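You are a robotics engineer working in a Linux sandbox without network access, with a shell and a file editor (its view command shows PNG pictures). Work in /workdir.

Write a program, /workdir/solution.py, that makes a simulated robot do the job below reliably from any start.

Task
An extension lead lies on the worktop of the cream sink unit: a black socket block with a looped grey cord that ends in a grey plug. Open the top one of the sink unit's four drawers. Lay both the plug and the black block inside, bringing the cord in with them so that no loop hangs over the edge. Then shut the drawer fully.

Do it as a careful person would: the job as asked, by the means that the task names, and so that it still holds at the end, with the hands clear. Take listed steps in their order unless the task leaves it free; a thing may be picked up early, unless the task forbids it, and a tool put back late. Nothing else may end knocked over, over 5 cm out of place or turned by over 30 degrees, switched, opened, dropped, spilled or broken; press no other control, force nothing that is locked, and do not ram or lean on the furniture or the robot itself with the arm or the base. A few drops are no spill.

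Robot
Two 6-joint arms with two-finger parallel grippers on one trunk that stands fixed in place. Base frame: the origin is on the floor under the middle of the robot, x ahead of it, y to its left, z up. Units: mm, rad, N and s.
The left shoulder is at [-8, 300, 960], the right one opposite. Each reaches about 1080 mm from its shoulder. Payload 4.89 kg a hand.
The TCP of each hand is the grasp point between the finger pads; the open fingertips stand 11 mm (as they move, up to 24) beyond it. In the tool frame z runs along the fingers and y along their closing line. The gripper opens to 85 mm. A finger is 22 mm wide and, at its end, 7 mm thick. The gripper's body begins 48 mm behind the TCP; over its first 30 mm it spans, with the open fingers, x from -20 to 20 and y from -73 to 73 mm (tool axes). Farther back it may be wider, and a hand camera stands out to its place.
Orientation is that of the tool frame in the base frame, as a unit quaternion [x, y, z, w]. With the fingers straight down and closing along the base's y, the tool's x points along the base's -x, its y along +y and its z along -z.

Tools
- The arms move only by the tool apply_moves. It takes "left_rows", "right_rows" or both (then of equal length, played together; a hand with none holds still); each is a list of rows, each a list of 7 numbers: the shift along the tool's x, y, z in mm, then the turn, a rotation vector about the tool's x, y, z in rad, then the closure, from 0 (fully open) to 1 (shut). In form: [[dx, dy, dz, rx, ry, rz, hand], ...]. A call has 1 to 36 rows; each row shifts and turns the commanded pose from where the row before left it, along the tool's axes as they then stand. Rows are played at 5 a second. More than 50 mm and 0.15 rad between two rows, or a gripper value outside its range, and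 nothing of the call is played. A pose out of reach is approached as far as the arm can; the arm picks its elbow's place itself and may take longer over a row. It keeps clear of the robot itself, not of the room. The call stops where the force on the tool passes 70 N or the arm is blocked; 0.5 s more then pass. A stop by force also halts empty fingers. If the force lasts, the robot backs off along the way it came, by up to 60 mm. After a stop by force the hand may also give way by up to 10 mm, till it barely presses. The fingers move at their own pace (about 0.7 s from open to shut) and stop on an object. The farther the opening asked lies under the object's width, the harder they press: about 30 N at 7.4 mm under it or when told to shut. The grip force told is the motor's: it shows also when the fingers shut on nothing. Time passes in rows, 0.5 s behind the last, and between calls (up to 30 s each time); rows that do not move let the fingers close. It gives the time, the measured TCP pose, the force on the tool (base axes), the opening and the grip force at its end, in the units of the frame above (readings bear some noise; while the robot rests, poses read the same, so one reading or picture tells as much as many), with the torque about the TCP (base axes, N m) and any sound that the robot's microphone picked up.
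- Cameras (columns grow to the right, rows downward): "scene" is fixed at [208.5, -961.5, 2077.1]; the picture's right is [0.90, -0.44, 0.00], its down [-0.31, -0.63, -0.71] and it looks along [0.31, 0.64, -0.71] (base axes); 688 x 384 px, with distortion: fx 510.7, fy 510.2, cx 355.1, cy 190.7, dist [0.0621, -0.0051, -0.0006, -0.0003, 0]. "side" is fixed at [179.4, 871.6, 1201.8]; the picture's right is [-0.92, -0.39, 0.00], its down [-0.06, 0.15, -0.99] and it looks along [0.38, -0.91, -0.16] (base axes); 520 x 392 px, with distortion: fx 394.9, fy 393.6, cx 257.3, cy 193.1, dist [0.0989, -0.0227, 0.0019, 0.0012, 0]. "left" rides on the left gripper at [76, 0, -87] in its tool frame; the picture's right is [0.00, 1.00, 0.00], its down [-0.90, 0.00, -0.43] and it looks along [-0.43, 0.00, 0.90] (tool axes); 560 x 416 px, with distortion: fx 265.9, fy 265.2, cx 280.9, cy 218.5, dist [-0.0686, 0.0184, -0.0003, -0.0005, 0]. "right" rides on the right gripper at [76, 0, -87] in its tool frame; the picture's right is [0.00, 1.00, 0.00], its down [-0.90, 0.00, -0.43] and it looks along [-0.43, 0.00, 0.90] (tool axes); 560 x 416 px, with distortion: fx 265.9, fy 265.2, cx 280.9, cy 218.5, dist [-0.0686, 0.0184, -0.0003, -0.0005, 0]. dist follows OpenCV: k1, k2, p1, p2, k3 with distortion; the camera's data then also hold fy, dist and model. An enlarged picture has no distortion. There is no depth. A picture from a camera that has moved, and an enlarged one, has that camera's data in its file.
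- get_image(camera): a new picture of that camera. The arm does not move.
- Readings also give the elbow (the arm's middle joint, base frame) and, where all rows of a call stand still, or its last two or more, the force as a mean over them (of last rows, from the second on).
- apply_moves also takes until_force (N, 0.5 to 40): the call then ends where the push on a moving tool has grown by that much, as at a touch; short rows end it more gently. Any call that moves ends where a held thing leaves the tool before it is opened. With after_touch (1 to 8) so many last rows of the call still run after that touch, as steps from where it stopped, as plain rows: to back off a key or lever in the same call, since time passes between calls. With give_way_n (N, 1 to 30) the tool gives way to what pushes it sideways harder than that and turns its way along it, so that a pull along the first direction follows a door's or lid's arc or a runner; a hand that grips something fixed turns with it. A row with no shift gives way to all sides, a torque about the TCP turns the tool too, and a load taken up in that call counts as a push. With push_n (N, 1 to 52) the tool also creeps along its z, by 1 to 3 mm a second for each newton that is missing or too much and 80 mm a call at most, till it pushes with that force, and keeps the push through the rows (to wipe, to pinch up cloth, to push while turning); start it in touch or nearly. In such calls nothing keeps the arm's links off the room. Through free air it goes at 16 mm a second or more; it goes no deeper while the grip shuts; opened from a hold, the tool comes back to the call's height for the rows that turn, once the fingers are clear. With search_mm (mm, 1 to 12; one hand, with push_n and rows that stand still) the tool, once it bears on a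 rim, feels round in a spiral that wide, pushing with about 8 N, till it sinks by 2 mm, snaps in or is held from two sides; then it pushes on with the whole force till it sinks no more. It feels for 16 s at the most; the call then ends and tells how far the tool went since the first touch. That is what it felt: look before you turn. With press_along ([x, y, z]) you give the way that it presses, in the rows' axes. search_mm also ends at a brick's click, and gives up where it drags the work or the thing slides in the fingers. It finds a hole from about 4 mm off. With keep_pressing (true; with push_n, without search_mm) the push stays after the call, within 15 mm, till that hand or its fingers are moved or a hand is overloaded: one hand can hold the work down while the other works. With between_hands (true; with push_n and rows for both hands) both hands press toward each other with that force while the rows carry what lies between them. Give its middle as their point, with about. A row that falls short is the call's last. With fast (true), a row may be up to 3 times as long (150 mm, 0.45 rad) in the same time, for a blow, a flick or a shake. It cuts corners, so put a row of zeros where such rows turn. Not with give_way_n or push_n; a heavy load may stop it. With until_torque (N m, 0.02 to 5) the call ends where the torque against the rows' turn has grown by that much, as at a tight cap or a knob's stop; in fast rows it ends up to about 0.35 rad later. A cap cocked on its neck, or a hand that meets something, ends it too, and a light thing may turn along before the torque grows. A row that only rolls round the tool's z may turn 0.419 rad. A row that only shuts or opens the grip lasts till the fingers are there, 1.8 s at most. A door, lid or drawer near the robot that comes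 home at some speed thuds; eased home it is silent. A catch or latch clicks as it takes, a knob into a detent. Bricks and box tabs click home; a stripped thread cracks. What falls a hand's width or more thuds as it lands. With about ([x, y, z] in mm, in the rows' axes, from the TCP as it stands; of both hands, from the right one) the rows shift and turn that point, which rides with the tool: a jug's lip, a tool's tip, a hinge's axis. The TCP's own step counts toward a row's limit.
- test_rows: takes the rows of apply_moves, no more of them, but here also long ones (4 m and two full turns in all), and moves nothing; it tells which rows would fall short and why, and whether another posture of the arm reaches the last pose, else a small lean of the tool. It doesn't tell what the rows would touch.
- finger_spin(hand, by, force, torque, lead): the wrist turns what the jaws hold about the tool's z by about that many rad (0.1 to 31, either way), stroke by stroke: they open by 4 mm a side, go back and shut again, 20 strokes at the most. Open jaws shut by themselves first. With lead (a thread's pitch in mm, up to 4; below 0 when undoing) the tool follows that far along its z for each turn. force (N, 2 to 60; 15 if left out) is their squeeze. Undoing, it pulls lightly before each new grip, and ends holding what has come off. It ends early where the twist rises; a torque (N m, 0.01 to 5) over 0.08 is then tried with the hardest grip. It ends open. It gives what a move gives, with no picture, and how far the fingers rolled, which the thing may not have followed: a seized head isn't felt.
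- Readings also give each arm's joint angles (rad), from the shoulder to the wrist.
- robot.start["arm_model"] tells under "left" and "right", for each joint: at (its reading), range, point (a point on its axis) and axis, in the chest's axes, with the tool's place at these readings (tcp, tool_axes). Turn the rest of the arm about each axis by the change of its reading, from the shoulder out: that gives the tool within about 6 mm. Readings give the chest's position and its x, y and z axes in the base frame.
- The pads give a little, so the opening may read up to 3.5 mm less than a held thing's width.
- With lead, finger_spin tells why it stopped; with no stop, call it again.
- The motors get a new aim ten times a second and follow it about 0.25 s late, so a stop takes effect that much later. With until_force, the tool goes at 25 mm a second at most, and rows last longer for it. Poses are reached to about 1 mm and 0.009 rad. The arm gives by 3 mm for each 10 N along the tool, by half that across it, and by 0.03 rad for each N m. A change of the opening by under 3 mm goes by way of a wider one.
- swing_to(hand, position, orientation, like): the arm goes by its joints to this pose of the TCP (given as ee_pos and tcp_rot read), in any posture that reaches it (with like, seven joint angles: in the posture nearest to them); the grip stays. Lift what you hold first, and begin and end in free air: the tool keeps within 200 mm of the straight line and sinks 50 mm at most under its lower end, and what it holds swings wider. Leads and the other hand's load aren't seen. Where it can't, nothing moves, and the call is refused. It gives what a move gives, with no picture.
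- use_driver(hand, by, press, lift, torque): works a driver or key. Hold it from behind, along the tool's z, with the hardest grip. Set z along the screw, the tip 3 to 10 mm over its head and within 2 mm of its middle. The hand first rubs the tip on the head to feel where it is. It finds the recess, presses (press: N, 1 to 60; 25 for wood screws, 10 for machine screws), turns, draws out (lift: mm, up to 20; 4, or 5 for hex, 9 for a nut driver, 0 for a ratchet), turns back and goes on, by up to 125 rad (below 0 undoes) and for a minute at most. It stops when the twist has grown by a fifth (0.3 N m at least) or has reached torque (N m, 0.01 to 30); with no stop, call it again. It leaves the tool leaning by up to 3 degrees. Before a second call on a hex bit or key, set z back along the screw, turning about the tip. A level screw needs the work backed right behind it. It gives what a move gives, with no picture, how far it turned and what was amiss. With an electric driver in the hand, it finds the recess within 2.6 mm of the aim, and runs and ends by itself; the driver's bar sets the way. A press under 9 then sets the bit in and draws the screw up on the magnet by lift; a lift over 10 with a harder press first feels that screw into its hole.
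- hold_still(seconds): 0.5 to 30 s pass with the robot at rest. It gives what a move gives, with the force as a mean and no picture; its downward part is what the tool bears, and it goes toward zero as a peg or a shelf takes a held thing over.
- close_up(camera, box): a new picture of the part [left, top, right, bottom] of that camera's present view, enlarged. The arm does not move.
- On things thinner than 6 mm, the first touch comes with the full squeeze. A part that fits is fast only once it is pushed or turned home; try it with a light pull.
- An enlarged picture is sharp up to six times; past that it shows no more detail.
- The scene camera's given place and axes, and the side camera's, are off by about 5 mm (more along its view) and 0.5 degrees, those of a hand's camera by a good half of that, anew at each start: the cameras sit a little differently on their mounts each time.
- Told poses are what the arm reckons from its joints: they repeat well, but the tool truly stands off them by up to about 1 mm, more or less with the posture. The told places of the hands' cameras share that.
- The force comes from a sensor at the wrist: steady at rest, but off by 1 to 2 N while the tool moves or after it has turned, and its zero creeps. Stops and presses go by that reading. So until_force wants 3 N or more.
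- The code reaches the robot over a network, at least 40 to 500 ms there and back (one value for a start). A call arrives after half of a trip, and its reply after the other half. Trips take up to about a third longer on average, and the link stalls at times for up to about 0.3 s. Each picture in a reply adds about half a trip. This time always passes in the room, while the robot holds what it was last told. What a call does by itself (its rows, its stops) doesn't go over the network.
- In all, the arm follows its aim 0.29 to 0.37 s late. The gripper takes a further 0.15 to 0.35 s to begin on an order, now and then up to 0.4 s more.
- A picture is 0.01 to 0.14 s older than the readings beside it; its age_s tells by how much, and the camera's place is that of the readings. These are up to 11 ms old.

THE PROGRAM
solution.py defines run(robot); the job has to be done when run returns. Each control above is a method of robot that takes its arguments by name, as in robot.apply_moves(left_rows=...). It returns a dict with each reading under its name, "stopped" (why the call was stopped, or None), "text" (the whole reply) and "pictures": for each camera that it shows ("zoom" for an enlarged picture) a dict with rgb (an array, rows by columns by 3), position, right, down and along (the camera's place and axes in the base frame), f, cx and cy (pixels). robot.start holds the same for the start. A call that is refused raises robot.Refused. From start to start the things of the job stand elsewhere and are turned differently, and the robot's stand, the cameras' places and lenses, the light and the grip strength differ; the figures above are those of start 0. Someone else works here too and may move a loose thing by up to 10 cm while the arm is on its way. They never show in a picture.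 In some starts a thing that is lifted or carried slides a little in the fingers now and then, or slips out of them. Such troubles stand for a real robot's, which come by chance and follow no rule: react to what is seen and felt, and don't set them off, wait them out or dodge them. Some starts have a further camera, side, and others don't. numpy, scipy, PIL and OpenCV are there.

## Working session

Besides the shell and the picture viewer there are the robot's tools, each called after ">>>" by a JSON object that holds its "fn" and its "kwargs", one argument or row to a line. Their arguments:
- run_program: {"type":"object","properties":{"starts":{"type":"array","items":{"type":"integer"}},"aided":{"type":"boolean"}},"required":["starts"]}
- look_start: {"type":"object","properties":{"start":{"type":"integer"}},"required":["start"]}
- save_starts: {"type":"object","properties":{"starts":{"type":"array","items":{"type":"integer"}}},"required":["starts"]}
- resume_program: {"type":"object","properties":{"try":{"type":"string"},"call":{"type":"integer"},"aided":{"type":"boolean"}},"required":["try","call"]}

Start 0 reads:
t: 0.0
left_ee_pos: [378.9, 84.2, 1230.2]
left_tcp_rot: [0.0, 1.0, 0.0, 0.0]
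left_contact_force: [0.0, 0.0, 0.0]
left_wrist_torque: [0.0, 0.0, 0.0]
left_finger_gap: 85.1
left_grip_force: 0.0
left_joint angles: [0.518, -0.091, 0.0, 1.433, 1.342, 1.571, 0.518]
left_elbow: [22.8, 433.1, 1382.9]
right_ee_pos: [482.0, -286.1, 1163.2]
right_tcp_rot: [0.0, 1.0, 0.0, 0.0]
right_contact_force: [0.0, 0.0, 0.0]
right_wrist_torque: [0.0, 0.0, 0.0]
right_finger_gap: 85.1
right_grip_force: 0.1
right_joint angles: [0.0, -0.164, 0.0, 1.669, 1.504, 1.571, 0.0]
right_elbow: [-9.1, -413.0, 1379.0]
chest position: [-0.0, -0.1, 959.9]
chest axes: [[1.0, 0.0, 0.0], [0.0, 1.0, 0.0], [0.0, 0.0, 1.0]]
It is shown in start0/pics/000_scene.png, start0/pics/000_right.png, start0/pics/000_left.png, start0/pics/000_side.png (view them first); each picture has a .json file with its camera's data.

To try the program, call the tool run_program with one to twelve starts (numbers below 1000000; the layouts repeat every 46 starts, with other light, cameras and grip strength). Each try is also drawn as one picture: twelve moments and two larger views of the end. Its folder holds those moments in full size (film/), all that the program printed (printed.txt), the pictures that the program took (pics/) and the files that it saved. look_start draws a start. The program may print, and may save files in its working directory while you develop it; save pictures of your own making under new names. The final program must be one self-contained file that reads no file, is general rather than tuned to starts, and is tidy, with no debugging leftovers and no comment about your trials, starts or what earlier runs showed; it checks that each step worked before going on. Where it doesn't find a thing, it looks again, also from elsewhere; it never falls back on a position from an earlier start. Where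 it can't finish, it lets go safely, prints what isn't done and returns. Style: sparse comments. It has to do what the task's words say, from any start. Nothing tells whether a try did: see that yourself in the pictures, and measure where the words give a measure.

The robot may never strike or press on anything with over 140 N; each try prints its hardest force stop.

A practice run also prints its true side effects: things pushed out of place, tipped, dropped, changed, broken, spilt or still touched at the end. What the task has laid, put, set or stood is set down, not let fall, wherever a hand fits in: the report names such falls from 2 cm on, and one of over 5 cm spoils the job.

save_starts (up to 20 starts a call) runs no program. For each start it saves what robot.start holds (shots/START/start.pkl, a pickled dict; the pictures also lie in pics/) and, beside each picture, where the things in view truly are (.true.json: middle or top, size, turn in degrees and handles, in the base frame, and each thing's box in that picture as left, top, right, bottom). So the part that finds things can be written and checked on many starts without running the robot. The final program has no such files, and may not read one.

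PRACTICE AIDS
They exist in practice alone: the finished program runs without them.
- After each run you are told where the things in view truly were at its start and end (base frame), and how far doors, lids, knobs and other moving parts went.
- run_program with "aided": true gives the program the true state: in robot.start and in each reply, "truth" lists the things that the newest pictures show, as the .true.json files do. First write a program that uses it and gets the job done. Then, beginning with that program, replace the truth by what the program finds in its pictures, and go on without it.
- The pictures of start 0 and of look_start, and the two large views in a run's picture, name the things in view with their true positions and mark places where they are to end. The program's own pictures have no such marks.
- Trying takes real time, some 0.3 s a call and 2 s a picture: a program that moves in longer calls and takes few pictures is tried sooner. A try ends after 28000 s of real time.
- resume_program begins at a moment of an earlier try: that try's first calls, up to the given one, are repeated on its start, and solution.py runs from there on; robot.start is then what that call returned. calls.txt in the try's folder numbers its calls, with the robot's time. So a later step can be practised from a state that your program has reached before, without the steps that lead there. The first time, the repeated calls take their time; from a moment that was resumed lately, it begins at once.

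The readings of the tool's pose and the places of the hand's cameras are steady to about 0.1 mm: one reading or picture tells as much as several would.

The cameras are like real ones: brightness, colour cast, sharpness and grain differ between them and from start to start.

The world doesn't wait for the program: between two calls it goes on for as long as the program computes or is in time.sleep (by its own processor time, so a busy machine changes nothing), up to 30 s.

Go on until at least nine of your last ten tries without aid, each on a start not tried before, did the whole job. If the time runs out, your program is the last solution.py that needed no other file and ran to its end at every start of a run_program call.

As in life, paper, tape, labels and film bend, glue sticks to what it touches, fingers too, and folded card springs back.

```bash
cd /workdir; ls -laR . | head -60; cat start0/pics/*.json; nproc; free -g; python3 -c "import numpy, scipy, cv2, PIL; print(numpy.__version__, scipy.__version__, cv2.__version__, PIL.__version__)"; pip list 2>/dev/null
```

```text
.:
total 16
drwxr-xr-x  4 agent agent 4096 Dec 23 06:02 .
drwxr-xr-x 22 root  root  4096 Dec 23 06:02 ..
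drwxr-xr-x  2 agent agent 4096 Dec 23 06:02 pics
drwxr-xr-x  3 agent agent 4096 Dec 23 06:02 start0

./pics:
total 8
drwxr-xr-x 2 agent agent 4096 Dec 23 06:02 .
drwxr-xr-x 4 agent agent 4096 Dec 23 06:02 ..

./start0:
total 12
drwxr-xr-x 3 agent agent 4096 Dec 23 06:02 .
drwxr-xr-x 4 agent agent 4096 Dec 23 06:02 ..
drwxr-xr-x 2 agent agent 4096 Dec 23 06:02 pics

./start0/pics:
total 1200
drwxr-xr-x 2 agent agent   4096 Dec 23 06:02 .
drwxr-xr-x 3 agent agent   4096 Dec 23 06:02 ..
-rw-r--r-- 1 agent agent    268 Jan  1  1970 000_left.json
-rw-r--r-- 1 agent agent 320649 Jan  1  1970 000_left.png
-rw-r--r-- 1 agent agent    272 Jan  1  1970 000_right.json
-rw-r--r-- 1 agent agent 254638 Jan  1  1970 000_right.png
-rw-r--r-- 1 agent agent    275 Jan  1  1970 000_scene.json
-rw-r--r-- 1 agent agent 350325 Jan  1  1970 000_scene.png
-rw-r--r-- 1 agent agent    275 Jan  1  1970 000_side.json
-rw-r--r-- 1 agent agent 267068 Jan  1  1970 000_side.png
{"position": [303.8, 84.2, 1316.8], "right": [-0.0005, 1.0, 0.0009], "down": [0.9027, 0.0, 0.4304], "along": [0.4304, 0.001, -0.9027], "f": 265.9, "cx": 280.9, "cy": 218.5, "fy": 265.2, "dist": [-0.0686, 0.0184, -0.0003, -0.0005, 0], "model": "radial", "age_s": 0.014}{"position": [405.5, -285.7, 1249.4], "right": [-0.0005, 1.0, 0.0013], "down": [0.9024, -0.0, 0.4309], "along": [0.4309, 0.0013, -0.9024], "f": 265.9, "cx": 280.9, "cy": 218.5, "fy": 265.2, "dist": [-0.0686, 0.0184, -0.0003, -0.0005, 0], "model": "radial", "age_s": 0.049}{"position": [208.5, -961.5, 2077.1], "right": [0.8985, -0.439, 0.0], "down": [-0.3098, -0.6341, -0.7085], "along": [0.311, 0.6366, -0.7057], "f": 510.7, "cx": 355.1, "cy": 190.7, "fy": 510.2, "dist": [0.0621, -0.0051, -0.0006, -0.0003, 0], "model": "radial", "age_s": 0.018}{"position": [179.4, 871.6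, 1201.8], "right": [-0.9224, -0.3863, 0.0], "down": [-0.0609, 0.1455, -0.9875], "along": [0.3815, -0.9108, -0.1578], "f": 394.9, "cx": 257.3, "cy": 193.1, "fy": 393.6, "dist": [0.0989, -0.0227, 0.0019, 0.0012, 0], "model": "radial", "age_s": 0.016}2
               total        used        free      shared  buff/cache   available
Mem:               3           0           3           0           0           3
Swap:              0           0           0
2.3.5 1.16.1 4.12.0 12.3.0
```

View /workdir/start0/pics/000_scene.png

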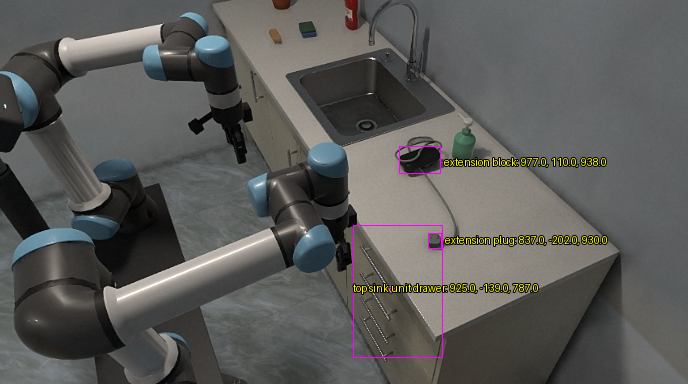

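View /workdir/start0/pics/000_right.png

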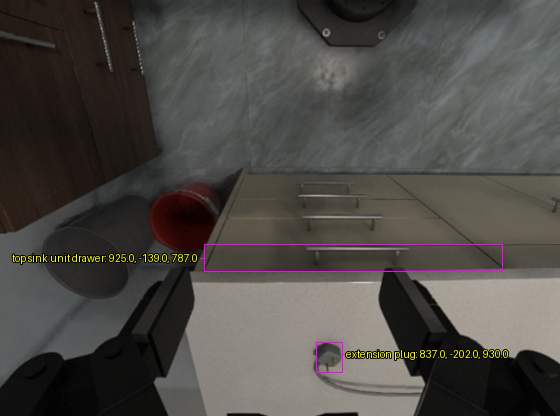

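View /workdir/start0/pics/000_left.png

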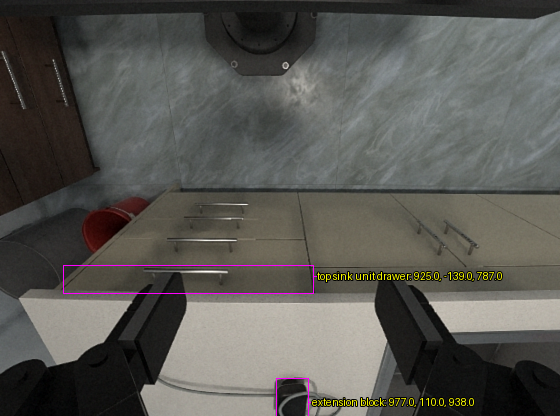

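View /workdir/start0/pics/000_side.png

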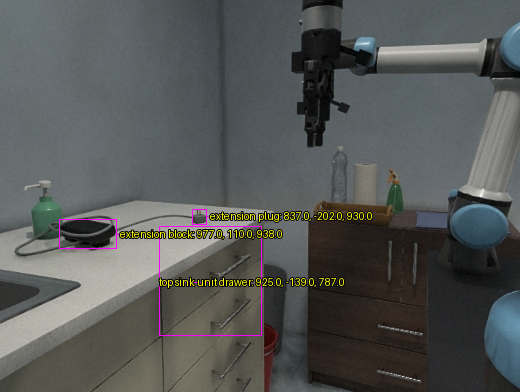

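>>> {"fn": "save_starts", "kwargs": {
  "starts": [0,1,2,3,4,5,6,7,8,9,10,11,12,13,14,15,16,17,18,19]
}}

```text
shots/0: start.pkl, pics/000_scene.true.json, pics/000_right.true.json, pics/000_left.true.json, pics/000_side.true.json
shots/1: start.pkl, pics/000_scene.true.json, pics/000_right.true.json, pics/000_left.true.json, pics/000_side.true.json
shots/2: start.pkl, pics/000_scene.true.json, pics/000_right.true.json, pics/000_left.true.json, pics/000_side.true.json
shots/3: start.pkl, pics/000_scene.true.json, pics/000_right.true.json, pics/000_left.true.json, pics/000_side.true.json
shots/4: start.pkl, pics/000_scene.true.json, pics/000_right.true.json, pics/000_left.true.json, pics/000_side.true.json
shots/5: start.pkl, pics/000_scene.true.json, pics/000_right.true.json, pics/000_left.true.json, pics/000_side.true.json
shots/6: start.pkl, pics/000_scene.true.json, pics/000_right.true.json, pics/000_left.true.json, pics/000_side.true.json
shots/7: start.pkl, pics/000_scene.true.json, pics/000_right.true.json, pics/000_left.true.json, pics/000_side.true.json
shots/8: start.pkl, pics/000_scene.true.json, pics/000_right.true.json, pics/000_left.true.json, pics/000_side.true.json
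shots/9: start.pkl, pics/000_scene.true.json, pics/000_right.true.json, pics/000_left.true.json, pics/000_side.true.json
shots/10: start.pkl, pics/000_scene.true.json, pics/000_right.true.json, pics/000_left.true.json, pics/000_side.true.json
shots/11: start.pkl, pics/000_scene.true.json, pics/000_right.true.json, pics/000_left.true.json, pics/000_side.true.json
shots/12: start.pkl, pics/000_scene.true.json, pics/000_right.true.json, pics/000_left.true.json, pics/000_side.true.json
shots/13: start.pkl, pics/000_scene.true.json, pics/000_right.true.json, pics/000_left.true.json, pics/000_side.true.json
shots/14: start.pkl, pics/000_scene.true.json, pics/000_right.true.json, pics/000_left.true.json, pics/000_side.true.json
shots/15: start.pkl, pics/000_scene.true.json, pics/000_right.true.json, pics/000_left.true.json, pics/000_side.true.json
shots/16: start.pkl, pics/000_scene.true.json, pics/000_right.true.json, pics/000_left.true.json, pics/000_side.true.json
shots/17: start.pkl, pics/000_scene.true.json, pics/000_right.true.json, pics/000_left.true.json, pics/000_side.true.json
shots/18: start.pkl, pics/000_scene.true.json, pics/000_right.true.json, pics/000_left.true.json, pics/000_side.true.json
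shots/19: start.pkl, pics/000_scene.true.json, pics/000_right.true.json, pics/000_left.true.json, pics/000_side.true.json
```

```bash
cd /workdir; ls -R shots/0; for f in shots/0/pics/*.true.json; do echo $f; cat $f; echo; done; python3 -c "
import pickle
s=pickle.load(open('shots/0/start.pkl','rb'))
for k,v in s.items():
    if k=='pictures':
        for c,p in v.items(): print(c,{kk:(vv if kk!='rgb' else vv.shape) for kk,vv in p.items()})
    else: print(k,':',v)
"
```

```text
shots/0:
pics
start.pkl

shots/0/pics:
000_left.json
000_left.png
000_left.true.json
000_right.json
000_right.png
000_right.true.json
000_scene.json
000_scene.png
000_scene.true.json
000_side.json
000_side.png
000_side.true.json
shots/0/pics/000_left.true.json
{"time_s": 0.0, "things": [{"name": "top sink unit drawer", "centre": [925.0, -139.0, 787.0], "handles": [[680.0, -139.0, 805.0]], "moves": "slides", "axis": [-1.0, 0.0, 0.0], "now": 0.0, "shut_open": [0.0, 475.0], "box": [63, 265, 313, 293]}, {"name": "extension plug", "centre": [837.0, -202.0, 930.0], "size": [36.0, 40.0, 41.0], "yaw": -32.0, "tilt": 180, "foot_top_z": [910.0, 951.0]}, {"name": "extension block", "centre": [977.0, 110.0, 938.0], "size": [135.0, 72.0, 46.0], "yaw": -1.0, "tilt": 172, "foot_top_z": [907.0, 970.0], "box": [276, 378, 308, 429]}]}
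shots/0/pics/000_right.true.json
{"time_s": 0.0, "things": [{"name": "top sink unit drawer", "centre": [925.0, -139.0, 787.0], "handles": [[680.0, -139.0, 805.0]], "moves": "slides", "axis": [-1.0, 0.0, 0.0], "now": 0.0, "shut_open": [0.0, 475.0], "box": [204, 244, 502, 271]}, {"name": "extension plug", "centre": [837.0, -202.0, 930.0], "size": [36.0, 40.0, 41.0], "yaw": -32.0, "tilt": 180, "foot_top_z": [910.0, 951.0], "box": [316, 342, 342, 372]}, {"name": "extension block", "centre": [977.0, 110.0, 938.0], "size": [135.0, 72.0, 46.0], "yaw": -1.0, "tilt": 172, "foot_top_z": [907.0, 970.0]}]}
shots/0/pics/000_scene.true.json
{"time_s": 0.0, "things": [{"name": "top sink unit drawer", "centre": [925.0, -139.0, 787.0], "handles": [[680.0, -139.0, 805.0]], "moves": "slides", "axis": [-1.0, 0.0, 0.0], "now": 0.0, "shut_open": [0.0, 475.0], "box": [353, 225, 442, 357]}, {"name": "extension plug", "centre": [837.0, -202.0, 930.0], "size": [36.0, 40.0, 41.0], "yaw": -32.0, "tilt": 180, "foot_top_z": [910.0, 951.0], "box": [428, 233, 441, 248]}, {"name": "extension block", "centre": [977.0, 110.0, 938.0], "size": [135.0, 72.0, 46.0], "yaw": -1.0, "tilt": 172, "foot_top_z": [907.0, 970.0], "box": [399, 146, 440, 173]}]}
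shots/0/pics/000_side.true.json
{"time_s": 0.0, "things": [{"name": "top sink unit drawer", "centre": [925.0, -139.0, 787.0], "handles": [[680.0, -139.0, 805.0]], "moves": "slides", "axis": [-1.0, 0.0, 0.0], "now": 0.0, "shut_open": [0.0, 475.0], "box": [159, 226, 261, 335]}, {"name": "extension plug", "centre": [837.0, -202.0, 930.0], "size": [36.0, 40.0, 41.0], "yaw": -32.0, "tilt": 180, "foot_top_z": [910.0, 951.0], "box": [192, 209, 206, 224]}, {"name": "extension block", "centre": [977.0, 110.0, 938.0], "size": [135.0, 72.0, 46.0], "yaw": -1.0, "tilt": 172, "foot_top_z": [907.0, 970.0], "box": [59, 219, 116, 248]}]}
stopped : None
text : t: 0.0
left_ee_pos: [378.9, 84.2, 1230.2]
left_tcp_rot: [0.0, 1.0, 0.0, 0.0]
left_contact_force: [0.0, 0.0, 0.0]
left_wrist_torque: [0.0, 0.0, 0.0]
left_finger_gap: 85.1
left_grip_force: 0.0
left_joint angles: [0.518, -0.091, 0.0, 1.433, 1.342, 1.571, 0.518]
left_elbow: [22.8, 433.1, 1382.9]
right_ee_pos: [482.0, -286.1, 1163.2]
right_tcp_rot: [0.0, 1.0, 0.0, 0.0]
right_contact_force: [0.0, 0.0, 0.0]
right_wrist_torque: [0.0, 0.0, 0.0]
right_finger_gap: 85.1
right_grip_force: 0.1
right_joint angles: [0.0, -0.164, 0.0, 1.669, 1.504, 1.571, 0.0]
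right_elbow: [-9.1, -413.0, 1379.0]
chest position: [-0.0, -0.1, 959.9]
chest axes: [[1.0, 0.0, 0.0], [0.0, 1.0, 0.0], [0.0, 0.0, 1.0]]
t : 0.0
left_ee_pos : [378.9, 84.2, 1230.2]
left_tcp_rot : [0.0, 1.0, 0.0, 0.0]
left_contact_force : [0.0, 0.0, 0.0]
left_wrist_torque : [0.0, 0.0, 0.0]
left_finger_gap : 85.1
left_grip_force : 0.0
left_joint angles : [0.518, -0.091, 0.0, 1.433, 1.342, 1.571, 0.518]
left_elbow : [22.8, 433.1, 1382.9]
right_ee_pos : [482.0, -286.1, 1163.2]
right_tcp_rot : [0.0, 1.0, 0.0, 0.0]
right_contact_force : [0.0, 0.0, 0.0]
right_wrist_torque : [0.0, 0.0, 0.0]
right_finger_gap : 85.1
right_grip_force : 0.1
right_joint angles : [0.0, -0.164, 0.0, 1.669, 1.504, 1.571, 0.0]
right_elbow : [-9.1, -413.0, 1379.0]
chest position : [-0.0, -0.1, 959.9]
chest axes : [[1.0, 0.0, 0.0], [0.0, 1.0, 0.0], [0.0, 0.0, 1.0]]
scene {'position': array([ 208.5, -961.5, 2077.1]), 'right': array([ 0.8985, -0.439 ,  0.    ]), 'down': array([-0.3098, -0.6341, -0.7085]), 'along': array([ 0.311 ,  0.6366, -0.7057]), 'f': 510.7, 'cx': 355.1, 'cy': 190.7, 'fy': 510.2, 'dist': array([ 0.0621, -0.0051, -0.0006, -0.0003,  0.    ]), 'model': 'radial', 'age_s': 0.018, 'rgb': (384, 688, 3)}
right {'position': array([ 405.5, -285.7, 1249.4]), 'right': array([-5.0e-04,  1.0e+00,  1.3e-03]), 'down': array([ 0.9024, -0.    ,  0.4309]), 'along': array([ 0.4309,  0.0013, -0.9024]), 'f': 265.9, 'cx': 280.9, 'cy': 218.5, 'fy': 265.2, 'dist': array([-0.0686,  0.0184, -0.0003, -0.0005,  0.    ]), 'model': 'radial', 'age_s': 0.049, 'rgb': (416, 560, 3)}
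left {'position': array([ 303.8,   84.2, 1316.8]), 'right': array([-5.e-04,  1.e+00,  9.e-04]), 'down': array([0.9027, 0.    , 0.4304]), 'along': array([ 0.4304,  0.001 , -0.9027]), 'f': 265.9, 'cx': 280.9, 'cy': 218.5, 'fy': 265.2, 'dist': array([-0.0686,  0.0184, -0.0003, -0.0005,  0.    ]), 'model': 'radial', 'age_s': 0.014, 'rgb': (416, 560, 3)}
side {'position': array([ 179.4,  871.6, 1201.8]), 'right': array([-0.9224, -0.3863,  0.    ]), 'down': array([-0.0609,  0.1455, -0.9875]), 'along': array([ 0.3815, -0.9108, -0.1578]), 'f': 394.9, 'cx': 257.3, 'cy': 193.1, 'fy': 393.6, 'dist': array([ 0.0989, -0.0227,  0.0019,  0.0012,  0.    ]), 'model': 'radial', 'age_s': 0.016, 'rgb': (392, 520, 3)}
arm_model : {'left': {'at': [0.51766, -0.09093, 0.0, 1.43257, 1.34181, 1.57045, 0.51749], 'range': [[-2.96706, 2.96706], [-1.65806, 1.95477], [0.0, 0.0], [0.03491, 2.86234], [-1.15192, 4.76475], [-2.96706, 2.96706], [-3.05433, 3.05433]], 'point': [[60.0, 420.0, 0.0], [-8.3, 300.1, 0.0], [-8.3, 300.1, 0.0], [23.0, 433.0, 423.2], [354.7, 244.1, 512.3], [291.9, 133.8, 512.3], [378.8, 84.2, 412.3]], 'axis': [[0.0, 0.0, -1.0], [0.4948, 0.869, 0.0], [0.0, 0.0, 0.0], [0.4948, 0.869, 0.0], [-0.4948, -0.869, 0.0], [0.869, -0.4948, 0.0002], [-0.0001, 0.0004, 1.0]], 'slides': [False, False, False, False, False, False, False], 'tcp': [378.8, 84.2, 270.3], 'tool_axes': [[-1.0, 0.0001, -0.0001], [0.0001, 1.0, -0.0004], [0.0001, -0.0004, -1.0]]}, 'right': {'at': [-0.00035, -0.16354, 0.0, 1.66801, 1.50482, 1.57062, -0.00017], 'range': [[-2.96706, 2.96706], [-1.65806, 1.95477], [0.0, 0.0], [0.03491, 2.86234], [-1.15192, 4.76475], [-2.96706, 2.96706], [-3.05433, 3.05433]], 'point': [[60.0, -420.0, 0.0], [60.0, -282.0, 0.0], [60.0, -282.0, 0.0], [-9.2, -413.0, 419.3], [381.9, -413.1, 445.3], [382.0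, -286.1, 445.3], [482.0, -286.1, 345.3]], 'axis': [[0.0, 0.0, 1.0], [0.0003, 1.0, 0.0], [0.0, 0.0, 0.0], [0.0003, 1.0, 0.0], [-0.0003, -1.0, 0.0], [-1.0, 0.0003, -0.0004], [0.0004, 0.0002, -1.0]], 'slides': [False, False, False, False, False, False, False], 'tcp': [482.0, -286.1, 203.3], 'tool_axes': [[-1.0, 0.0001, -0.0004], [0.0001, 1.0, 0.0002], [0.0004, 0.0002, -1.0]]}}
```

>>> {"fn": "save_starts", "kwargs": {
  "starts": [20,21,22,23,24,25,26,27,28,29,30,31,32,33,34,35,36,37,38,39]
}}

```text
shots/20: start.pkl, pics/000_scene.true.json, pics/000_right.true.json, pics/000_left.true.json, pics/000_side.true.json
shots/21: start.pkl, pics/000_scene.true.json, pics/000_right.true.json, pics/000_left.true.json, pics/000_side.true.json
shots/22: start.pkl, pics/000_scene.true.json, pics/000_right.true.json, pics/000_left.true.json, pics/000_side.true.json
shots/23: start.pkl, pics/000_scene.true.json, pics/000_right.true.json, pics/000_left.true.json, pics/000_side.true.json
shots/24: start.pkl, pics/000_scene.true.json, pics/000_right.true.json, pics/000_left.true.json, pics/000_side.true.json
shots/25: start.pkl, pics/000_scene.true.json, pics/000_right.true.json, pics/000_left.true.json, pics/000_side.true.json
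shots/26: start.pkl, pics/000_scene.true.json, pics/000_right.true.json, pics/000_left.true.json, pics/000_side.true.json
shots/27: start.pkl, pics/000_scene.true.json, pics/000_right.true.json, pics/000_left.true.json, pics/000_side.true.json
shots/28: start.pkl, pics/000_scene.true.json, pics/000_right.true.json, pics/000_left.true.json, pics/000_side.true.json
shots/29: start.pkl, pics/000_scene.true.json, pics/000_right.true.json, pics/000_left.true.json, pics/000_side.true.json
shots/30: start.pkl, pics/000_scene.true.json, pics/000_right.true.json, pics/000_left.true.json, pics/000_side.true.json
shots/31: start.pkl, pics/000_scene.true.json, pics/000_right.true.json, pics/000_left.true.json, pics/000_side.true.json
shots/32: start.pkl, pics/000_scene.true.json, pics/000_right.true.json, pics/000_left.true.json, pics/000_side.true.json
shots/33: start.pkl, pics/000_scene.true.json, pics/000_right.true.json, pics/000_left.true.json, pics/000_side.true.json
shots/34: start.pkl, pics/000_scene.true.json, pics/000_right.true.json, pics/000_left.true.json, pics/000_side.true.json
shots/35: start.pkl, pics/000_scene.true.json, pics/000_right.true.json, pics/000_left.true.json, pics/000_side.true.json
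shots/36: start.pkl, pics/000_scene.true.json, pics/000_right.true.json, pics/000_left.true.json, pics/000_side.true.json
shots/37: start.pkl, pics/000_scene.true.json, pics/000_right.true.json, pics/000_left.true.json, pics/000_side.true.json
shots/38: start.pkl, pics/000_scene.true.json, pics/000_right.true.json, pics/000_left.true.json, pics/000_side.true.json
shots/39: start.pkl, pics/000_scene.true.json, pics/000_right.true.json, pics/000_left.true.json, pics/000_side.true.json
```

>>> {"fn": "save_starts", "kwargs": {
  "starts": [40,41,42,43,44,45,46,47,48,49,50,51]
}}

```text
shots/40: start.pkl, pics/000_scene.true.json, pics/000_right.true.json, pics/000_left.true.json, pics/000_side.true.json
shots/41: start.pkl, pics/000_scene.true.json, pics/000_right.true.json, pics/000_left.true.json, pics/000_side.true.json
shots/42: start.pkl, pics/000_scene.true.json, pics/000_right.true.json, pics/000_left.true.json, pics/000_side.true.json
shots/43: start.pkl, pics/000_scene.true.json, pics/000_right.true.json, pics/000_left.true.json, pics/000_side.true.json
shots/44: start.pkl, pics/000_scene.true.json, pics/000_right.true.json, pics/000_left.true.json, pics/000_side.true.json
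shots/45: start.pkl, pics/000_scene.true.json, pics/000_right.true.json, pics/000_left.true.json, pics/000_side.true.json
shots/46: start.pkl, pics/000_scene.true.json, pics/000_right.true.json, pics/000_left.true.json, pics/000_side.true.json
shots/47: start.pkl, pics/000_scene.true.json, pics/000_right.true.json, pics/000_left.true.json, pics/000_side.true.json
shots/48: start.pkl, pics/000_scene.true.json, pics/000_right.true.json, pics/000_left.true.json, pics/000_side.true.json
shots/49: start.pkl, pics/000_scene.true.json, pics/000_right.true.json, pics/000_left.true.json, pics/000_side.true.json
shots/50: start.pkl, pics/000_scene.true.json, pics/000_right.true.json, pics/000_left.true.json, pics/000_side.true.json
shots/51: start.pkl, pics/000_scene.true.json, pics/000_right.true.json, pics/000_left.true.json, pics/000_side.true.json
```

```bash
cd /workdir; cat > summ.py <<'E'
import pickle,json,glob,numpy as np
for i in range(52):
    s=pickle.load(open(f'shots/{i}/start.pkl','rb'))
    T={}
    for f in glob.glob(f'shots/{i}/pics/*.true.json'):
        for t in json.load(open(f))['things']: T[t['name']]=t
    o=f'{i:2d} '
    for n,t in T.items():
        if 'drawer' in n: o+=f"| D c{t['centre']} h{t['handles']} ax{t['axis']} {t['shut_open']} "
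    for n in ['extension plug','extension block']:
        t=T.get(n)
        if t: o+=f"| {n[10]} {t['centre']} y{t['yaw']} t{t.get('tilt')} {t['foot_top_z']} "
    print(o.replace('.0,',',').replace('.0]',']'), [n for n in T if 'drawer' not in n and 'extension' not in n])
for i in range(52):
    s=pickle.load(open(f'shots/{i}/start.pkl','rb'))
    print(i,s['left_ee_pos'],s['right_ee_pos'],s['chest position'],[(c,p['rgb'].shape[:2],p['f']) for c,p in s['pictures'].items()], s['pictures']['scene']['position'])
E
python3 summ.py
```

```text
 0 | D c[925, -139, 787] h[[680, -139, 805]] ax[-1, 0, 0] [0, 475] | p [837, -202, 930] y-32.0 t180 [910, 951] | b [977, 110, 938] y-1.0 t172 [907, 970]  []
 1 | D c[924, -139, 787] h[[680, -139, 805]] ax[-1, 0, 0] [0, 475] | p [794, -210, 930] y74.0 t23 [902, 958] | b [820, 176, 941] y-69.0 t8 [909, 973]  []
 2 | D c[875, -39, 787] h[[630, -39, 805]] ax[-1, 0, 0] [0, 475] | p [846, -227, 928] y35.0 t31 [900, 957] | b [662, 1, 942] y83.0 t129 [900, 985]  []
 3 | D c[825, -39, 787] h[[580, -39, 805]] ax[-1, 0, 0] [0, 475] | p [685, -200, 930] y148.0 t29 [900, 961] | b [841, 143, 933] y-26.0 t0 [910, 956]  []
 4 | D c[964, 273, 787] h[[791, 100, 805]] ax[-0.71, -0.71, 0] [0, 475] | p [1010, -102, 928] y40.0 t46 [895, 961] | b [841, 184, 938] y123.0 t5 [909, 967]  []
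 5 | D c[925, -39, 787] h[[680, -39, 805]] ax[-1, 0, 0] [0, 475] | p [1084, -185, 940] y-3.0 t143 [908, 972] | b [1023, 66, 941] y62.0 t178 [915, 967]  []
 6 | D c[1024, -139, 787] h[[780, -139, 805]] ax[-1, 0, 0] [0, 475] | p [919, -277, 931] y167.0 t10 [906, 956] | b [1073, 227, 933] y92.0 t0 [910, 956]  []
 7 | D c[825, -39, 787] h[[580, -39, 805]] ax[-1, 0, 0] [0, 475] | p [686, -333, 931] y-14.0 t14 [905, 958] | b [890, 229, 933] y98.0 t0 [910, 956]  []
 8 | D c[825, 11, 787] h[[580, 11, 805]] ax[-1, 0, 0] [0, 475] | p [918, -171, 931] y-32.0 t8 [907, 955] | b [851, 130, 942] y76.0 t133 [899, 985]  []
 9 | D c[825, -39, 787] h[[580, -39, 805]] ax[-1, 0, 0] [0, 475] | p [731, -81, 930] y-15.0 t4 [909, 952] | b [877, 36, 937] y52.0 t4 [910, 965]  []
10 | D c[925, 61, 787] h[[680, 61, 805]] ax[-1, 0, 0] [0, 475] | p [736, -182, 931] y-20.0 t14 [905, 958] | b [992, 441, 944] y127.0 t9 [909, 979]  []
11 | D c[825, 61, 787] h[[580, 61, 805]] ax[-1, 0, 0] [0, 475] | p [927, -55, 930] y91.0 t35 [898, 962] | b [671, 116, 933] y-14.0 t0 [910, 956]  []
12 | D c[824, -139, 787] h[[580, -139, 805]] ax[-1, 0, 0] [0, 475] | p [707, -256, 931] y3.0 t18 [904, 958] | b [736, 258, 935] y73.0 t1 [910, 959]  []
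13 | D c[925, -39, 787] h[[680, -39, 805]] ax[-1, 0, 0] [0, 475] | p [1057, -113, 931] y-4.0 t10 [906, 955] | b [788, 119, 933] y-24.0 t0 [910, 956]  []
14 | D c[975, 11, 787] h[[730, 11, 805]] ax[-1, 0, 0] [0, 475] | p [1043, -245, 931] y147.0 t4 [909, 953] | b [897, 96, 933] y-41.0 t0 [910, 956]  []
15 | D c[824, -139, 787] h[[580, -139, 805]] ax[-1, 0, 0] [0, 475] | p [901, -157, 930] y111.0 t9 [907, 954] | b [737, 106, 933] y-38.0 t0 [910, 956]  []
16 | D c[925, -39, 787] h[[680, -39, 805]] ax[-1, 0, 0] [0, 475] | p [994, -21, 932] y15.0 t9 [908, 955] | b [973, 233, 938] y13.0 t5 [910, 967]  []
17 | D c[925, -39, 787] h[[680, -39, 805]] ax[-1, 0, 0] [0, 475] | p [918, -169, 931] y111.0 t17 [904, 958] | b [680, 327, 942] y-72.0 t142 [902, 983]  []
18 | D c[924, -139, 787] h[[680, -139, 805]] ax[-1, 0, 0] [0, 475] | p [982, -157, 931] y119.0 t17 [904, 959] | b [906, 82, 938] y112.0 t4 [910, 966]  []
19 | D c[1024, -139, 787] h[[780, -139, 805]] ax[-1, 0, 0] [0, 475] | p [1085, -251, 927] y75.0 t43 [896, 958] | b [1037, 338, 946] y-171.0 t8 [913, 979]  []
20 | D c[925, -139, 787] h[[680, -139, 805]] ax[-1, 0, 0] [0, 475] | p [1062, -372, 930] y-82.0 t4 [909, 952] | b [967, 18, 938] y6.0 t4 [910, 967]  []
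21 | D c[1025, 61, 787] h[[780, 61, 805]] ax[-1, 0, 0] [0, 475] | p [813, -249, 928] y23.0 t35 [898, 958] | b [818, 192, 933] y43.0 t0 [910, 956]  []
22 | D c[975, -89, 787] h[[730, -89, 805]] ax[-1, 0, 0] [0, 475] | p [803, -95, 933] y-29.0 t24 [906, 959] | b [944, 164, 941] y114.0 t4 [915, 967]  []
23 | D c[875, -289, 787] h[[630, -289, 805]] ax[-1, 0, 0] [0, 475] | p [962, -437, 931] y-64.0 t7 [907, 954] | b [742, -191, 933] y33.0 t0 [910, 956]  []
24 | D c[1035, 202, 787] h[[862, 29, 805]] ax[-0.71, -0.71, 0] [0, 475] | p [881, 100, 940] y83.0 t138 [910, 970] | b [857, 302, 939] y-46.0 t173 [907, 970]  []
25 | D c[975, 11, 787] h[[730, 11, 805]] ax[-1, 0, 0] [0, 475] | p [941, -120, 930] y-89.0 t3 [909, 952] | b [854, 53, 933] y106.0 t0 [910, 956]  []
26 | D c[925, -39, 787] h[[680, -39, 805]] ax[-1, 0, 0] [0, 475] | p [1039, -90, 931] y-61.0 t4 [909, 952] | b [848, 296, 935] y27.0 t2 [910, 960]  []
27 | D c[825, -39, 787] h[[580, -39, 805]] ax[-1, 0, 0] [0, 475] | p [879, -236, 930] y109.0 t26 [901, 959] | b [737, 60, 939] y165.0 t5 [909, 969]  []
28 | D c[825, 61, 787] h[[580, 61, 805]] ax[-1, 0, 0] [0, 475] | p [744, -145, 930] y18.0 t36 [898, 963] | b [900, 86, 940] y11.0 t174 [911, 969]  []
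29 | D c[875, -89, 787] h[[630, -89, 805]] ax[-1, 0, 0] [0, 475] | p [789, -51, 930] y-108.0 t3 [909, 952] | b [878, 175, 943] y4.0 t7 [913, 974]  []
30 | D c[975, 111, 787] h[[730, 111, 805]] ax[-1, 0, 0] [0, 475] | p [935, -186, 926] y55.0 t41 [897, 954] | b [896, 342, 955] y158.0 t90 [907, 1004]  []
31 | D c[975, -89, 787] h[[730, -89, 805]] ax[-1, 0, 0] [0, 475] | p [1053, -213, 930] y-100.0 t5 [908, 953] | b [881, 152, 933] y86.0 t0 [910, 956]  []
32 | D c[925, 61, 787] h[[680, 61, 805]] ax[-1, 0, 0] [0, 475] | p [864, -181, 927] y51.0 t44 [896, 959] | b [842, 388, 937] y26.0 t3 [910, 964]  []
33 | D c[1024, -139, 787] h[[780, -139, 805]] ax[-1, 0, 0] [0, 475] | p [855, -260, 927] y72.0 t43 [896, 957] | b [876, 126, 950] y-104.0 t15 [910, 990]  []
34 | D c[825, 61, 787] h[[580, 61, 805]] ax[-1, 0, 0] [0, 475] | p [865, -133, 931] y-100.0 t30 [900, 962] | b [836, 188, 937] y6.0 t4 [910, 965]  []
35 | D c[1025, 61, 787] h[[780, 61, 805]] ax[-1, 0, 0] [0, 475] | p [1044, -224, 931] y-1.0 t16 [904, 958] | b [905, 205, 933] y56.0 t0 [910, 956]  []
36 | D c[974, -189, 787] h[[730, -189, 805]] ax[-1, 0, 0] [0, 475] | p [1119, -47, 926] y78.0 t42 [897, 955] | b [1037, 443, 769] y-61.0 t170 [736, 801]  []
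37 | D c[1124, -139, 787] h[[880, -139, 805]] ax[-1, 0, 0] [0, 475] | p [1018, -105, 930] y-110.0 t3 [909, 952] | b [955, 234, 933] y-3.0 t0 [910, 956]  []
38 | D c[825, -89, 787] h[[580, -89, 805]] ax[-1, 0, 0] [0, 475] | p [888, -175, 930] y95.0 t27 [900, 960] | b [648, -38, 948] y-125.0 t101 [906, 990]  []
39 | D c[1105, 132, 787] h[[932, -41, 805]] ax[-0.71, -0.71, 0] [0, 475] | p [1002, -11, 928] y64.0 t33 [899, 956] | b [790, 228, 933] y58.0 t0 [910, 956]  []
40 | D c[925, -39, 787] h[[680, -39, 805]] ax[-1, 0, 0] [0, 475] | p [950, -230, 926] y98.0 t41 [897, 954] | b [746, 106, 933] y88.0 t0 [910, 956]  []
41 | D c[925, -39, 787] h[[680, -39, 805]] ax[-1, 0, 0] [0, 475] | p [909, -377, 932] y48.0 t177 [910, 953] | b [1125, 60, 942] y64.0 t150 [902, 981]  []
42 | D c[825, 61, 787] h[[580, 61, 805]] ax[-1, 0, 0] [0, 475] | p [946, -175, 926] y94.0 t41 [897, 954] | b [649, 184, 933] y-22.0 t0 [910, 956]  []
43 | D c[874, -289, 787] h[[630, -289, 805]] ax[-1, 0, 0] [0, 475] | p [1029, -461, 931] y-128.0 t37 [899, 964] | b [723, -188, 953] y-174.0 t95 [912, 994]  []
44 | D c[875, 11, 787] h[[630, 11, 805]] ax[-1, 0, 0] [0, 475] | p [666, -14, 930] y148.0 t10 [907, 954] | b [855, 169, 941] y109.0 t6 [913, 968]  []
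45 | D c[825, 11, 787] h[[580, 11, 805]] ax[-1, 0, 0] [0, 475] | p [643, -199, 931] y-5.0 t30 [900, 962] | b [782, 424, 942] y162.0 t135 [899, 985]  []
46 | D c[924, -139, 787] h[[680, -139, 805]] ax[-1, 0, 0] [0, 475] | p [837, -202, 930] y-32.0 t180 [910, 951] | b [977, 109, 938] y-2.0 t172 [907, 970]  []
47 | D c[925, -139, 787] h[[680, -139, 805]] ax[-1, 0, 0] [0, 475] | p [794, -209, 930] y74.0 t23 [902, 958] | b [820, 176, 941] y-69.0 t8 [909, 973]  []
48 | D c[875, -39, 787] h[[630, -39, 805]] ax[-1, 0, 0] [0, 475] | p [846, -227, 928] y35.0 t31 [900, 957] | b [662, 1, 942] y83.0 t129 [900, 985]  []
49 | D c[825, -39, 787] h[[580, -39, 805]] ax[-1, 0, 0] [0, 475] | p [684, -201, 930] y148.0 t29 [900, 961] | b [841, 143, 933] y-26.0 t0 [910, 956]  []
50 | D c[964, 273, 787] h[[791, 100, 805]] ax[-0.71, -0.71, 0] [0, 475] | p [1010, -103, 928] y40.0 t46 [895, 961] | b [841, 184, 938] y123.0 t5 [909, 967]  []
51 | D c[925, -39, 787] h[[680, -39, 805]] ax[-1, 0, 0] [0, 475] | p [1084, -185, 940] y-3.0 t143 [908, 972] | b [1023, 66, 941] y62.0 t178 [915, 967]  []
0 [378.9, 84.2, 1230.2] [482.0, -286.1, 1163.2] [-0.0, -0.1, 959.9] [('scene', (384, 688), 510.7), ('right', (416, 560), 265.9), ('left', (416, 560), 265.9), ('side', (392, 520), 394.9)] [ 208.5 -961.5 2077.1]
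1 [538.9, 154.6, 1150.5] [504.2, -382.7, 1192.5] [0.0, -0.0, 959.9] [('scene', (384, 688), 510.7), ('right', (416, 560), 265.9), ('left', (416, 560), 265.9), ('side', (392, 520), 523.2)] [ 548.7  757.5 1710.4]
2 [454.6, 134.0, 1215.1] [552.2, -309.5, 1211.4] [0.0, 0.1, 960.1] [('scene', (384, 688), 510.7), ('right', (416, 560), 265.9), ('left', (416, 560), 265.9), ('side', (392, 520), 523.2)] [ 196.   777.5 1637.9]
3 [542.0, 140.2, 1152.2] [480.4, -288.9, 1168.0] [-0.0, 0.1, 959.9] [('scene', (384, 688), 510.7), ('right', (416, 560), 265.9), ('left', (416, 560), 265.9), ('side', (392, 520), 523.2)] [ 240.6 -966.5 1535.7]
4 [548.8, 296.8, 1134.8] [449.2, -153.0, 1216.9] [-0.3, -0.0, 960.0] [('scene', (384, 688), 510.7), ('right', (416, 560), 265.9), ('left', (416, 560), 265.9), ('side', (392, 520), 500.1)] [ 841.2 -793.1 1642.3]
5 [531.8, 177.6, 1159.5] [507.1, -239.4, 1180.4] [-0.1, -0.2, 960.0] [('scene', (384, 688), 510.7), ('right', (416, 560), 265.9), ('left', (416, 560), 265.9), ('side', (392, 520), 523.2)] [ 145.5  731.5 1625.8]
6 [529.8, 183.1, 1189.8] [500.8, -251.9, 1239.0] [0.0, -0.1, 959.8] [('scene', (384, 688), 510.7), ('right', (416, 560), 265.9), ('left', (416, 560), 265.9), ('side', (392, 520), 523.2)] [  368.2 -1111.5  1890.9]
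7 [530.1, 181.4, 1165.0] [521.3, -206.6, 1154.0] [-0.0, -0.1, 960.2] [('scene', (384, 688), 434.9), ('right', (416, 560), 265.9), ('left', (416, 560), 265.9), ('side', (392, 520), 462.4)] [ 150.6  458.4 1918. ]
8 [441.1, 174.6, 1216.9] [572.3, -298.6, 1145.3] [-0.1, -0.2, 960.0] [('scene', (384, 688), 510.7), ('right', (416, 560), 265.9), ('left', (416, 560), 265.9), ('side', (392, 520), 439.7)] [1076.2  579.9 1817.8]
9 [445.3, 164.1, 1238.5] [442.2, -172.0, 1234.9] [-0.1, -0.1, 959.9] [('scene', (384, 688), 510.7), ('right', (416, 560), 265.9), ('left', (416, 560), 265.9), ('side', (392, 520), 523.2)] [ 491.   811.7 1727.6]
10 [466.2, 312.1, 1223.0] [522.0, -204.2, 1175.0] [0.0, 0.2, 960.1] [('scene', (384, 688), 474.9), ('right', (416, 560), 265.9), ('left', (416, 560), 265.9), ('side', (392, 520), 523.2)] [ 333.9 1013.1 1559.1]
11 [591.2, 285.3, 1142.7] [372.6, -107.9, 1237.9] [-0.1, -0.1, 959.9] [('scene', (384, 688), 510.7), ('right', (416, 560), 265.9), ('left', (416, 560), 265.9), ('side', (392, 520), 523.2)] [ 157.6 -886.7 2049.3]
12 [449.5, 151.8, 1205.6] [487.4, -275.9, 1135.8] [-0.1, -0.1, 960.0] [('scene', (384, 688), 510.7), ('right', (416, 560), 265.9), ('left', (416, 560), 265.9), ('side', (392, 520), 523.2)] [ 168.8  808.9 1562.5]
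13 [533.8, 172.9, 1166.5] [486.8, -277.7, 1211.5] [-0.0, -0.1, 960.1] [('scene', (384, 688), 510.7), ('right', (416, 560), 265.9), ('left', (416, 560), 265.9), ('side', (392, 520), 523.2)] [ 266.3 -995.9 2044.8]
14 [449.1, 150.5, 1207.6] [486.6, -278.0, 1178.5] [-0.1, -0.0, 960.2] [('scene', (384, 688), 510.7), ('right', (416, 560), 265.9), ('left', (416, 560), 265.9), ('side', (392, 520), 413.6)] [ 482.5  891.8 1641.6]
15 [462.5, 106.0, 1164.2] [500.3, -252.9, 1181.9] [0.1, 0.0, 959.9] [('scene', (384, 688), 510.7), ('right', (416, 560), 265.9), ('left', (416, 560), 265.9), ('side', (392, 520), 523.2)] [ 269.8 -925.3 1691.8]
16 [500.0, 253.6, 1138.6] [540.7, -272.9, 1210.3] [0.1, 0.0, 960.1] [('scene', (384, 688), 510.7), ('right', (416, 560), 265.9), ('left', (416, 560), 265.9), ('side', (392, 520), 388.8)] [ 388.1 -929.1 1546.2]
17 [517.7, 216.3, 1184.8] [521.8, -290.3, 1183.3] [-0.2, 0.1, 959.9] [('scene', (384, 688), 510.7), ('right', (416, 560), 265.9), ('left', (416, 560), 265.9), ('side', (392, 520), 523.2)] [1000.5 -503.7 1878.3]
18 [448.5, 154.4, 1231.4] [427.6, -205.2, 1241.4] [-0.0, -0.0, 959.9] [('scene', (384, 688), 510.7), ('right', (416, 560), 265.9), ('left', (416, 560), 265.9), ('side', (392, 520), 420.7)] [  89.2 -849.  1562.7]
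19 [460.7, 113.0, 1166.7] [494.4, -264.6, 1185.7] [0.2, -0.0, 960.1] [('scene', (384, 688), 510.7), ('right', (416, 560), 265.9), ('left', (416, 560), 265.9), ('side', (392, 520), 523.2)] [ 163.8 1086.1 1702.1]
20 [461.2, 109.3, 1188.9] [510.0, -303.3, 1140.6] [-0.0, -0.0, 960.2] [('scene', (384, 688), 510.7), ('right', (416, 560), 265.9), ('left', (416, 560), 265.9), ('side', (392, 520), 412.3)] [ 403.2 1020.9 1863.1]
21 [518.0, 216.4, 1162.7] [518.1, -214.5, 1161.8] [0.1, -0.1, 959.9] [('scene', (384, 688), 510.7), ('right', (416, 560), 265.9), ('left', (416, 560), 265.9), ('side', (392, 520), 523.2)] [ 584.3  861.  1744.5]
22 [529.2, 183.7, 1160.6] [503.5, -246.8, 1175.2] [-0.1, -0.0, 959.9] [('scene', (384, 688), 510.7), ('right', (416, 560), 265.9), ('left', (416, 560), 265.9), ('side', (392, 520), 414.6)] [ 253.3 -799.1 1675. ]
23 [386.7, -35.9, 1233.1] [436.0, -543.1, 1143.4] [-0.2, 0.0, 959.9] [('scene', (384, 688), 510.7), ('right', (416, 560), 265.9), ('left', (416, 560), 265.9), ('side', (392, 520), 486.4)] [ 408.   546.3 1704.9]
24 [436.8, 185.5, 1226.9] [452.4, -143.3, 1233.8] [0.2, 0.1, 960.0] [('scene', (384, 688), 510.7), ('right', (416, 560), 265.9), ('left', (416, 560), 265.9), ('side', (392, 520), 515.0)] [1021.2 -742.5 1640.7]
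25 [504.0, 245.1, 1136.1] [519.1, -210.9, 1135.4] [-0.1, 0.1, 960.0] [('scene', (384, 688), 510.7), ('right', (416, 560), 265.9), ('left', (416, 560), 265.9), ('side', (392, 520), 523.2)] [ 525.1 -947.3 1547.3]
26 [487.3, 276.7, 1239.5] [373.4, -106.0, 1239.1] [0.1, 0.0, 959.9] [('scene', (384, 688), 510.7), ('right', (416, 560), 265.9), ('left', (416, 560), 265.9), ('side', (392, 520), 433.5)] [ 367.  -720.9 1741.4]
27 [437.1, 184.4, 1241.7] [519.6, -210.5, 1194.6] [-0.1, -0.0, 960.1] [('scene', (384, 688), 315.1), ('right', (416, 560), 265.9), ('left', (416, 560), 265.9), ('side', (392, 520), 523.2)] [ 179.9    3.  2055. ]
28 [486.2, 279.1, 1176.0] [378.3, -85.9, 1233.0] [0.0, 0.1, 960.2] [('scene', (384, 688), 510.7), ('right', (416, 560), 265.9), ('left', (416, 560), 265.9), ('side', (392, 520), 523.2)] [  58.8 -776.9 1542.3]
29 [557.7, 203.0, 1162.5] [588.3, -265.8, 1152.1] [0.0, -0.0, 960.0] [('scene', (384, 688), 510.7), ('right', (416, 560), 265.9), ('left', (416, 560), 265.9), ('side', (392, 520), 523.2)] [ 309.6 -900.6 1664.3]
30 [550.6, 310.9, 1186.4] [463.9, -97.4, 1200.8] [0.1, 0.1, 960.1] [('scene', (384, 688), 510.7), ('right', (416, 560), 265.9), ('left', (416, 560), 265.9), ('side', (392, 520), 523.2)] [ 135.5 -679.1 1592.2]
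31 [617.3, 261.8, 1133.5] [576.6, -347.1, 1142.8] [-0.1, 0.1, 960.0] [('scene', (384, 688), 510.7), ('right', (416, 560), 265.9), ('left', (416, 560), 265.9), ('side', (392, 520), 414.8)] [ 352.4  804.5 1607.4]
32 [604.8, 396.2, 1161.8] [458.1, -123.5, 1184.3] [0.0, 0.0, 960.1] [('scene', (384, 688), 510.7), ('right', (416, 560), 265.9), ('left', (416, 560), 265.9), ('side', (392, 520), 430.6)] [  56.3  769.6 2146.4]
33 [454.8, 133.8, 1202.0] [543.9, -368.7, 1169.6] [0.1, 0.0, 960.1] [('scene', (384, 688), 510.7), ('right', (416, 560), 265.9), ('left', (416, 560), 265.9), ('side', (392, 520), 523.2)] [ 368.3  631.2 1731.6]
34 [426.7, 207.0, 1240.2] [567.8, -233.4, 1141.9] [-0.0, 0.0, 959.9] [('scene', (384, 688), 510.7), ('right', (416, 560), 265.9), ('left', (416, 560), 265.9), ('side', (392, 520), 434.1)] [-375.6  914.1 1732.3]
35 [528.8, 185.2, 1200.1] [445.7, -161.3, 1236.5] [-0.2, -0.1, 960.0] [('scene', (384, 688), 510.7), ('right', (416, 560), 265.9), ('left', (416, 560), 265.9), ('side', (392, 520), 477.6)] [  63.2 -663.4 1546. ]
36 [604.4, 255.8, 1123.6] [524.5, -197.4, 1174.9] [-0.1, 0.1, 960.0] [('scene', (384, 688), 456.1), ('right', (416, 560), 265.9), ('left', (416, 560), 265.9), ('side', (392, 520), 523.2)] [ 263.7  887.4 1505.6]
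37 [458.7, 120.2, 1187.0] [488.7, -274.7, 1241.2] [-0.1, -0.1, 960.0] [('scene', (384, 688), 504.6), ('right', (416, 560), 265.9), ('left', (416, 560), 265.9), ('side', (392, 520), 523.2)] [ 416.5 -726.7 1746. ]
38 [468.6, 72.6, 1140.3] [473.6, -300.0, 1199.9] [0.1, 0.1, 960.0] [('scene', (384, 688), 510.7), ('right', (416, 560), 265.9), ('left', (416, 560), 265.9), ('side', (392, 520), 497.8)] [ 228.2 -985.8 1577.2]
39 [506.7, 239.9, 1221.3] [488.2, -275.5, 1178.3] [-0.2, 0.1, 959.9] [('scene', (384, 688), 429.3), ('right', (416, 560), 265.9), ('left', (416, 560), 265.9), ('side', (392, 520), 523.2)] [ 573.5 -786.5 1563.7]
40 [523.3, 201.9, 1196.2] [487.7, -277.5, 1145.7] [0.0, 0.1, 960.1] [('scene', (384, 688), 510.7), ('right', (416, 560), 265.9), ('left', (416, 560), 265.9), ('side', (392, 520), 523.2)] [ 439.5 -828.2 1763.7]
41 [457.3, 127.4, 1188.9] [507.5, -238.2, 1223.6] [-0.1, -0.2, 960.0] [('scene', (384, 688), 510.7), ('right', (416, 560), 265.9), ('left', (416, 560), 265.9), ('side', (392, 520), 424.4)] [ -53.3 1224.6 2153.8]
42 [509.9, 233.0, 1227.3] [537.9, -159.4, 1160.1] [0.0, -0.0, 960.0] [('scene', (384, 688), 510.7), ('right', (416, 560), 265.9), ('left', (416, 560), 265.9), ('side', (392, 520), 523.2)] [ 160.9  865.5 1667.5]
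43 [472.6, -37.8, 1153.2] [425.8, -523.1, 1216.0] [0.0, -0.1, 960.2] [('scene', (384, 688), 510.7), ('right', (416, 560), 265.9), ('left', (416, 560), 265.9), ('side', (392, 520), 455.8)] [ 437.3 1126.3 2199. ]
44 [513.8, 224.4, 1214.2] [531.3, -178.9, 1178.3] [-0.0, 0.0, 960.1] [('scene', (384, 688), 510.7), ('right', (416, 560), 265.9), ('left', (416, 560), 265.9), ('side', (392, 520), 523.2)] [  64.9  755.9 1630.8]
45 [520.7, 308.2, 1205.6] [531.2, -179.9, 1169.1] [-0.2, 0.1, 960.0] [('scene', (384, 688), 510.7), ('right', (416, 560), 265.9), ('left', (416, 560), 265.9), ('side', (392, 520), 523.2)] [   8.6 1240.6 1703.7]
46 [452.3, 142.4, 1232.2] [597.2, -270.2, 1158.5] [-0.2, -0.0, 960.1] [('scene', (384, 688), 510.7), ('right', (416, 560), 265.9), ('left', (416, 560), 265.9), ('side', (392, 520), 395.0)] [  446.6 -1115.1  2015.6]
47 [457.6, 124.7, 1227.7] [588.2, -418.2, 1186.7] [0.1, -0.1, 959.9] [('scene', (384, 688), 510.7), ('right', (416, 560), 265.9), ('left', (416, 560), 265.9), ('side', (392, 520), 523.2)] [ 302.3  962.4 1938.9]
48 [447.9, 155.0, 1225.2] [497.1, -258.5, 1160.3] [0.0, -0.0, 960.1] [('scene', (384, 688), 510.7), ('right', (416, 560), 265.9), ('left', (416, 560), 265.9), ('side', (392, 520), 523.2)] [ -61.1 1017.  1766.4]
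49 [525.1, 196.2, 1151.0] [483.2, -284.2, 1238.0] [0.0, -0.1, 960.1] [('scene', (384, 688), 510.7), ('right', (416, 560), 265.9), ('left', (416, 560), 265.9), ('side', (392, 520), 523.2)] [  487.4 -1007.4  1556.7]
50 [518.6, 213.0, 1160.4] [516.3, -219.1, 1214.0] [0.0, -0.0, 959.9] [('scene', (384, 688), 510.7), ('right', (416, 560), 265.9), ('left', (416, 560), 265.9), ('side', (392, 520), 523.2)] [ 970.6 -774.9 1681.7]
51 [522.6, 202.6, 1205.4] [480.5, -288.7, 1149.7] [0.0, -0.1, 960.0] [('scene', (384, 688), 510.7), ('right', (416, 560), 265.9), ('left', (416, 560), 265.9), ('side', (392, 520), 523.2)] [ 586.1 -972.6 1613.6]
```

```bash
cd /workdir; mkdir -p v; cat > mont.py <<'E'
import pickle,sys,cv2,numpy as np
def mont(ims,cols,out,w=None):
    h=max(i.shape[0] for i in ims); W=max(i.shape[1] for i in ims)
    rows=(len(ims)+cols-1)//cols
    M=np.zeros((rows*h,cols*W,3),np.uint8)
    for k,i in enumerate(ims):
        M[k//cols*h:k//cols*h+i.shape[0],k%cols*W:k%cols*W+i.shape[1]]=i
    if w: M=cv2.resize(M,(w,int(M.shape[0]*w/M.shape[1])),interpolation=cv2.INTER_AREA)
    cv2.imwrite(out,M[:,:,::-1])
if __name__=='__main__':
    cam=sys.argv[1]; ims=[]
    for i in range(int(sys.argv[2]),int(sys.argv[3])):
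        s=pickle.load(open(f'shots/{i}/start.pkl','rb'))
        im=s['pictures'][cam]['rgb'].copy()
        cv2.putText(im,str(i),(5,25),0,0.8,(255,255,0),2); ims.append(im)
    mont(ims,3,sys.argv[4])
E
python3 mont.py scene 0 12 v/a.png; python3 mont.py scene 12 24 v/b.png
```

```text
(no output)
```

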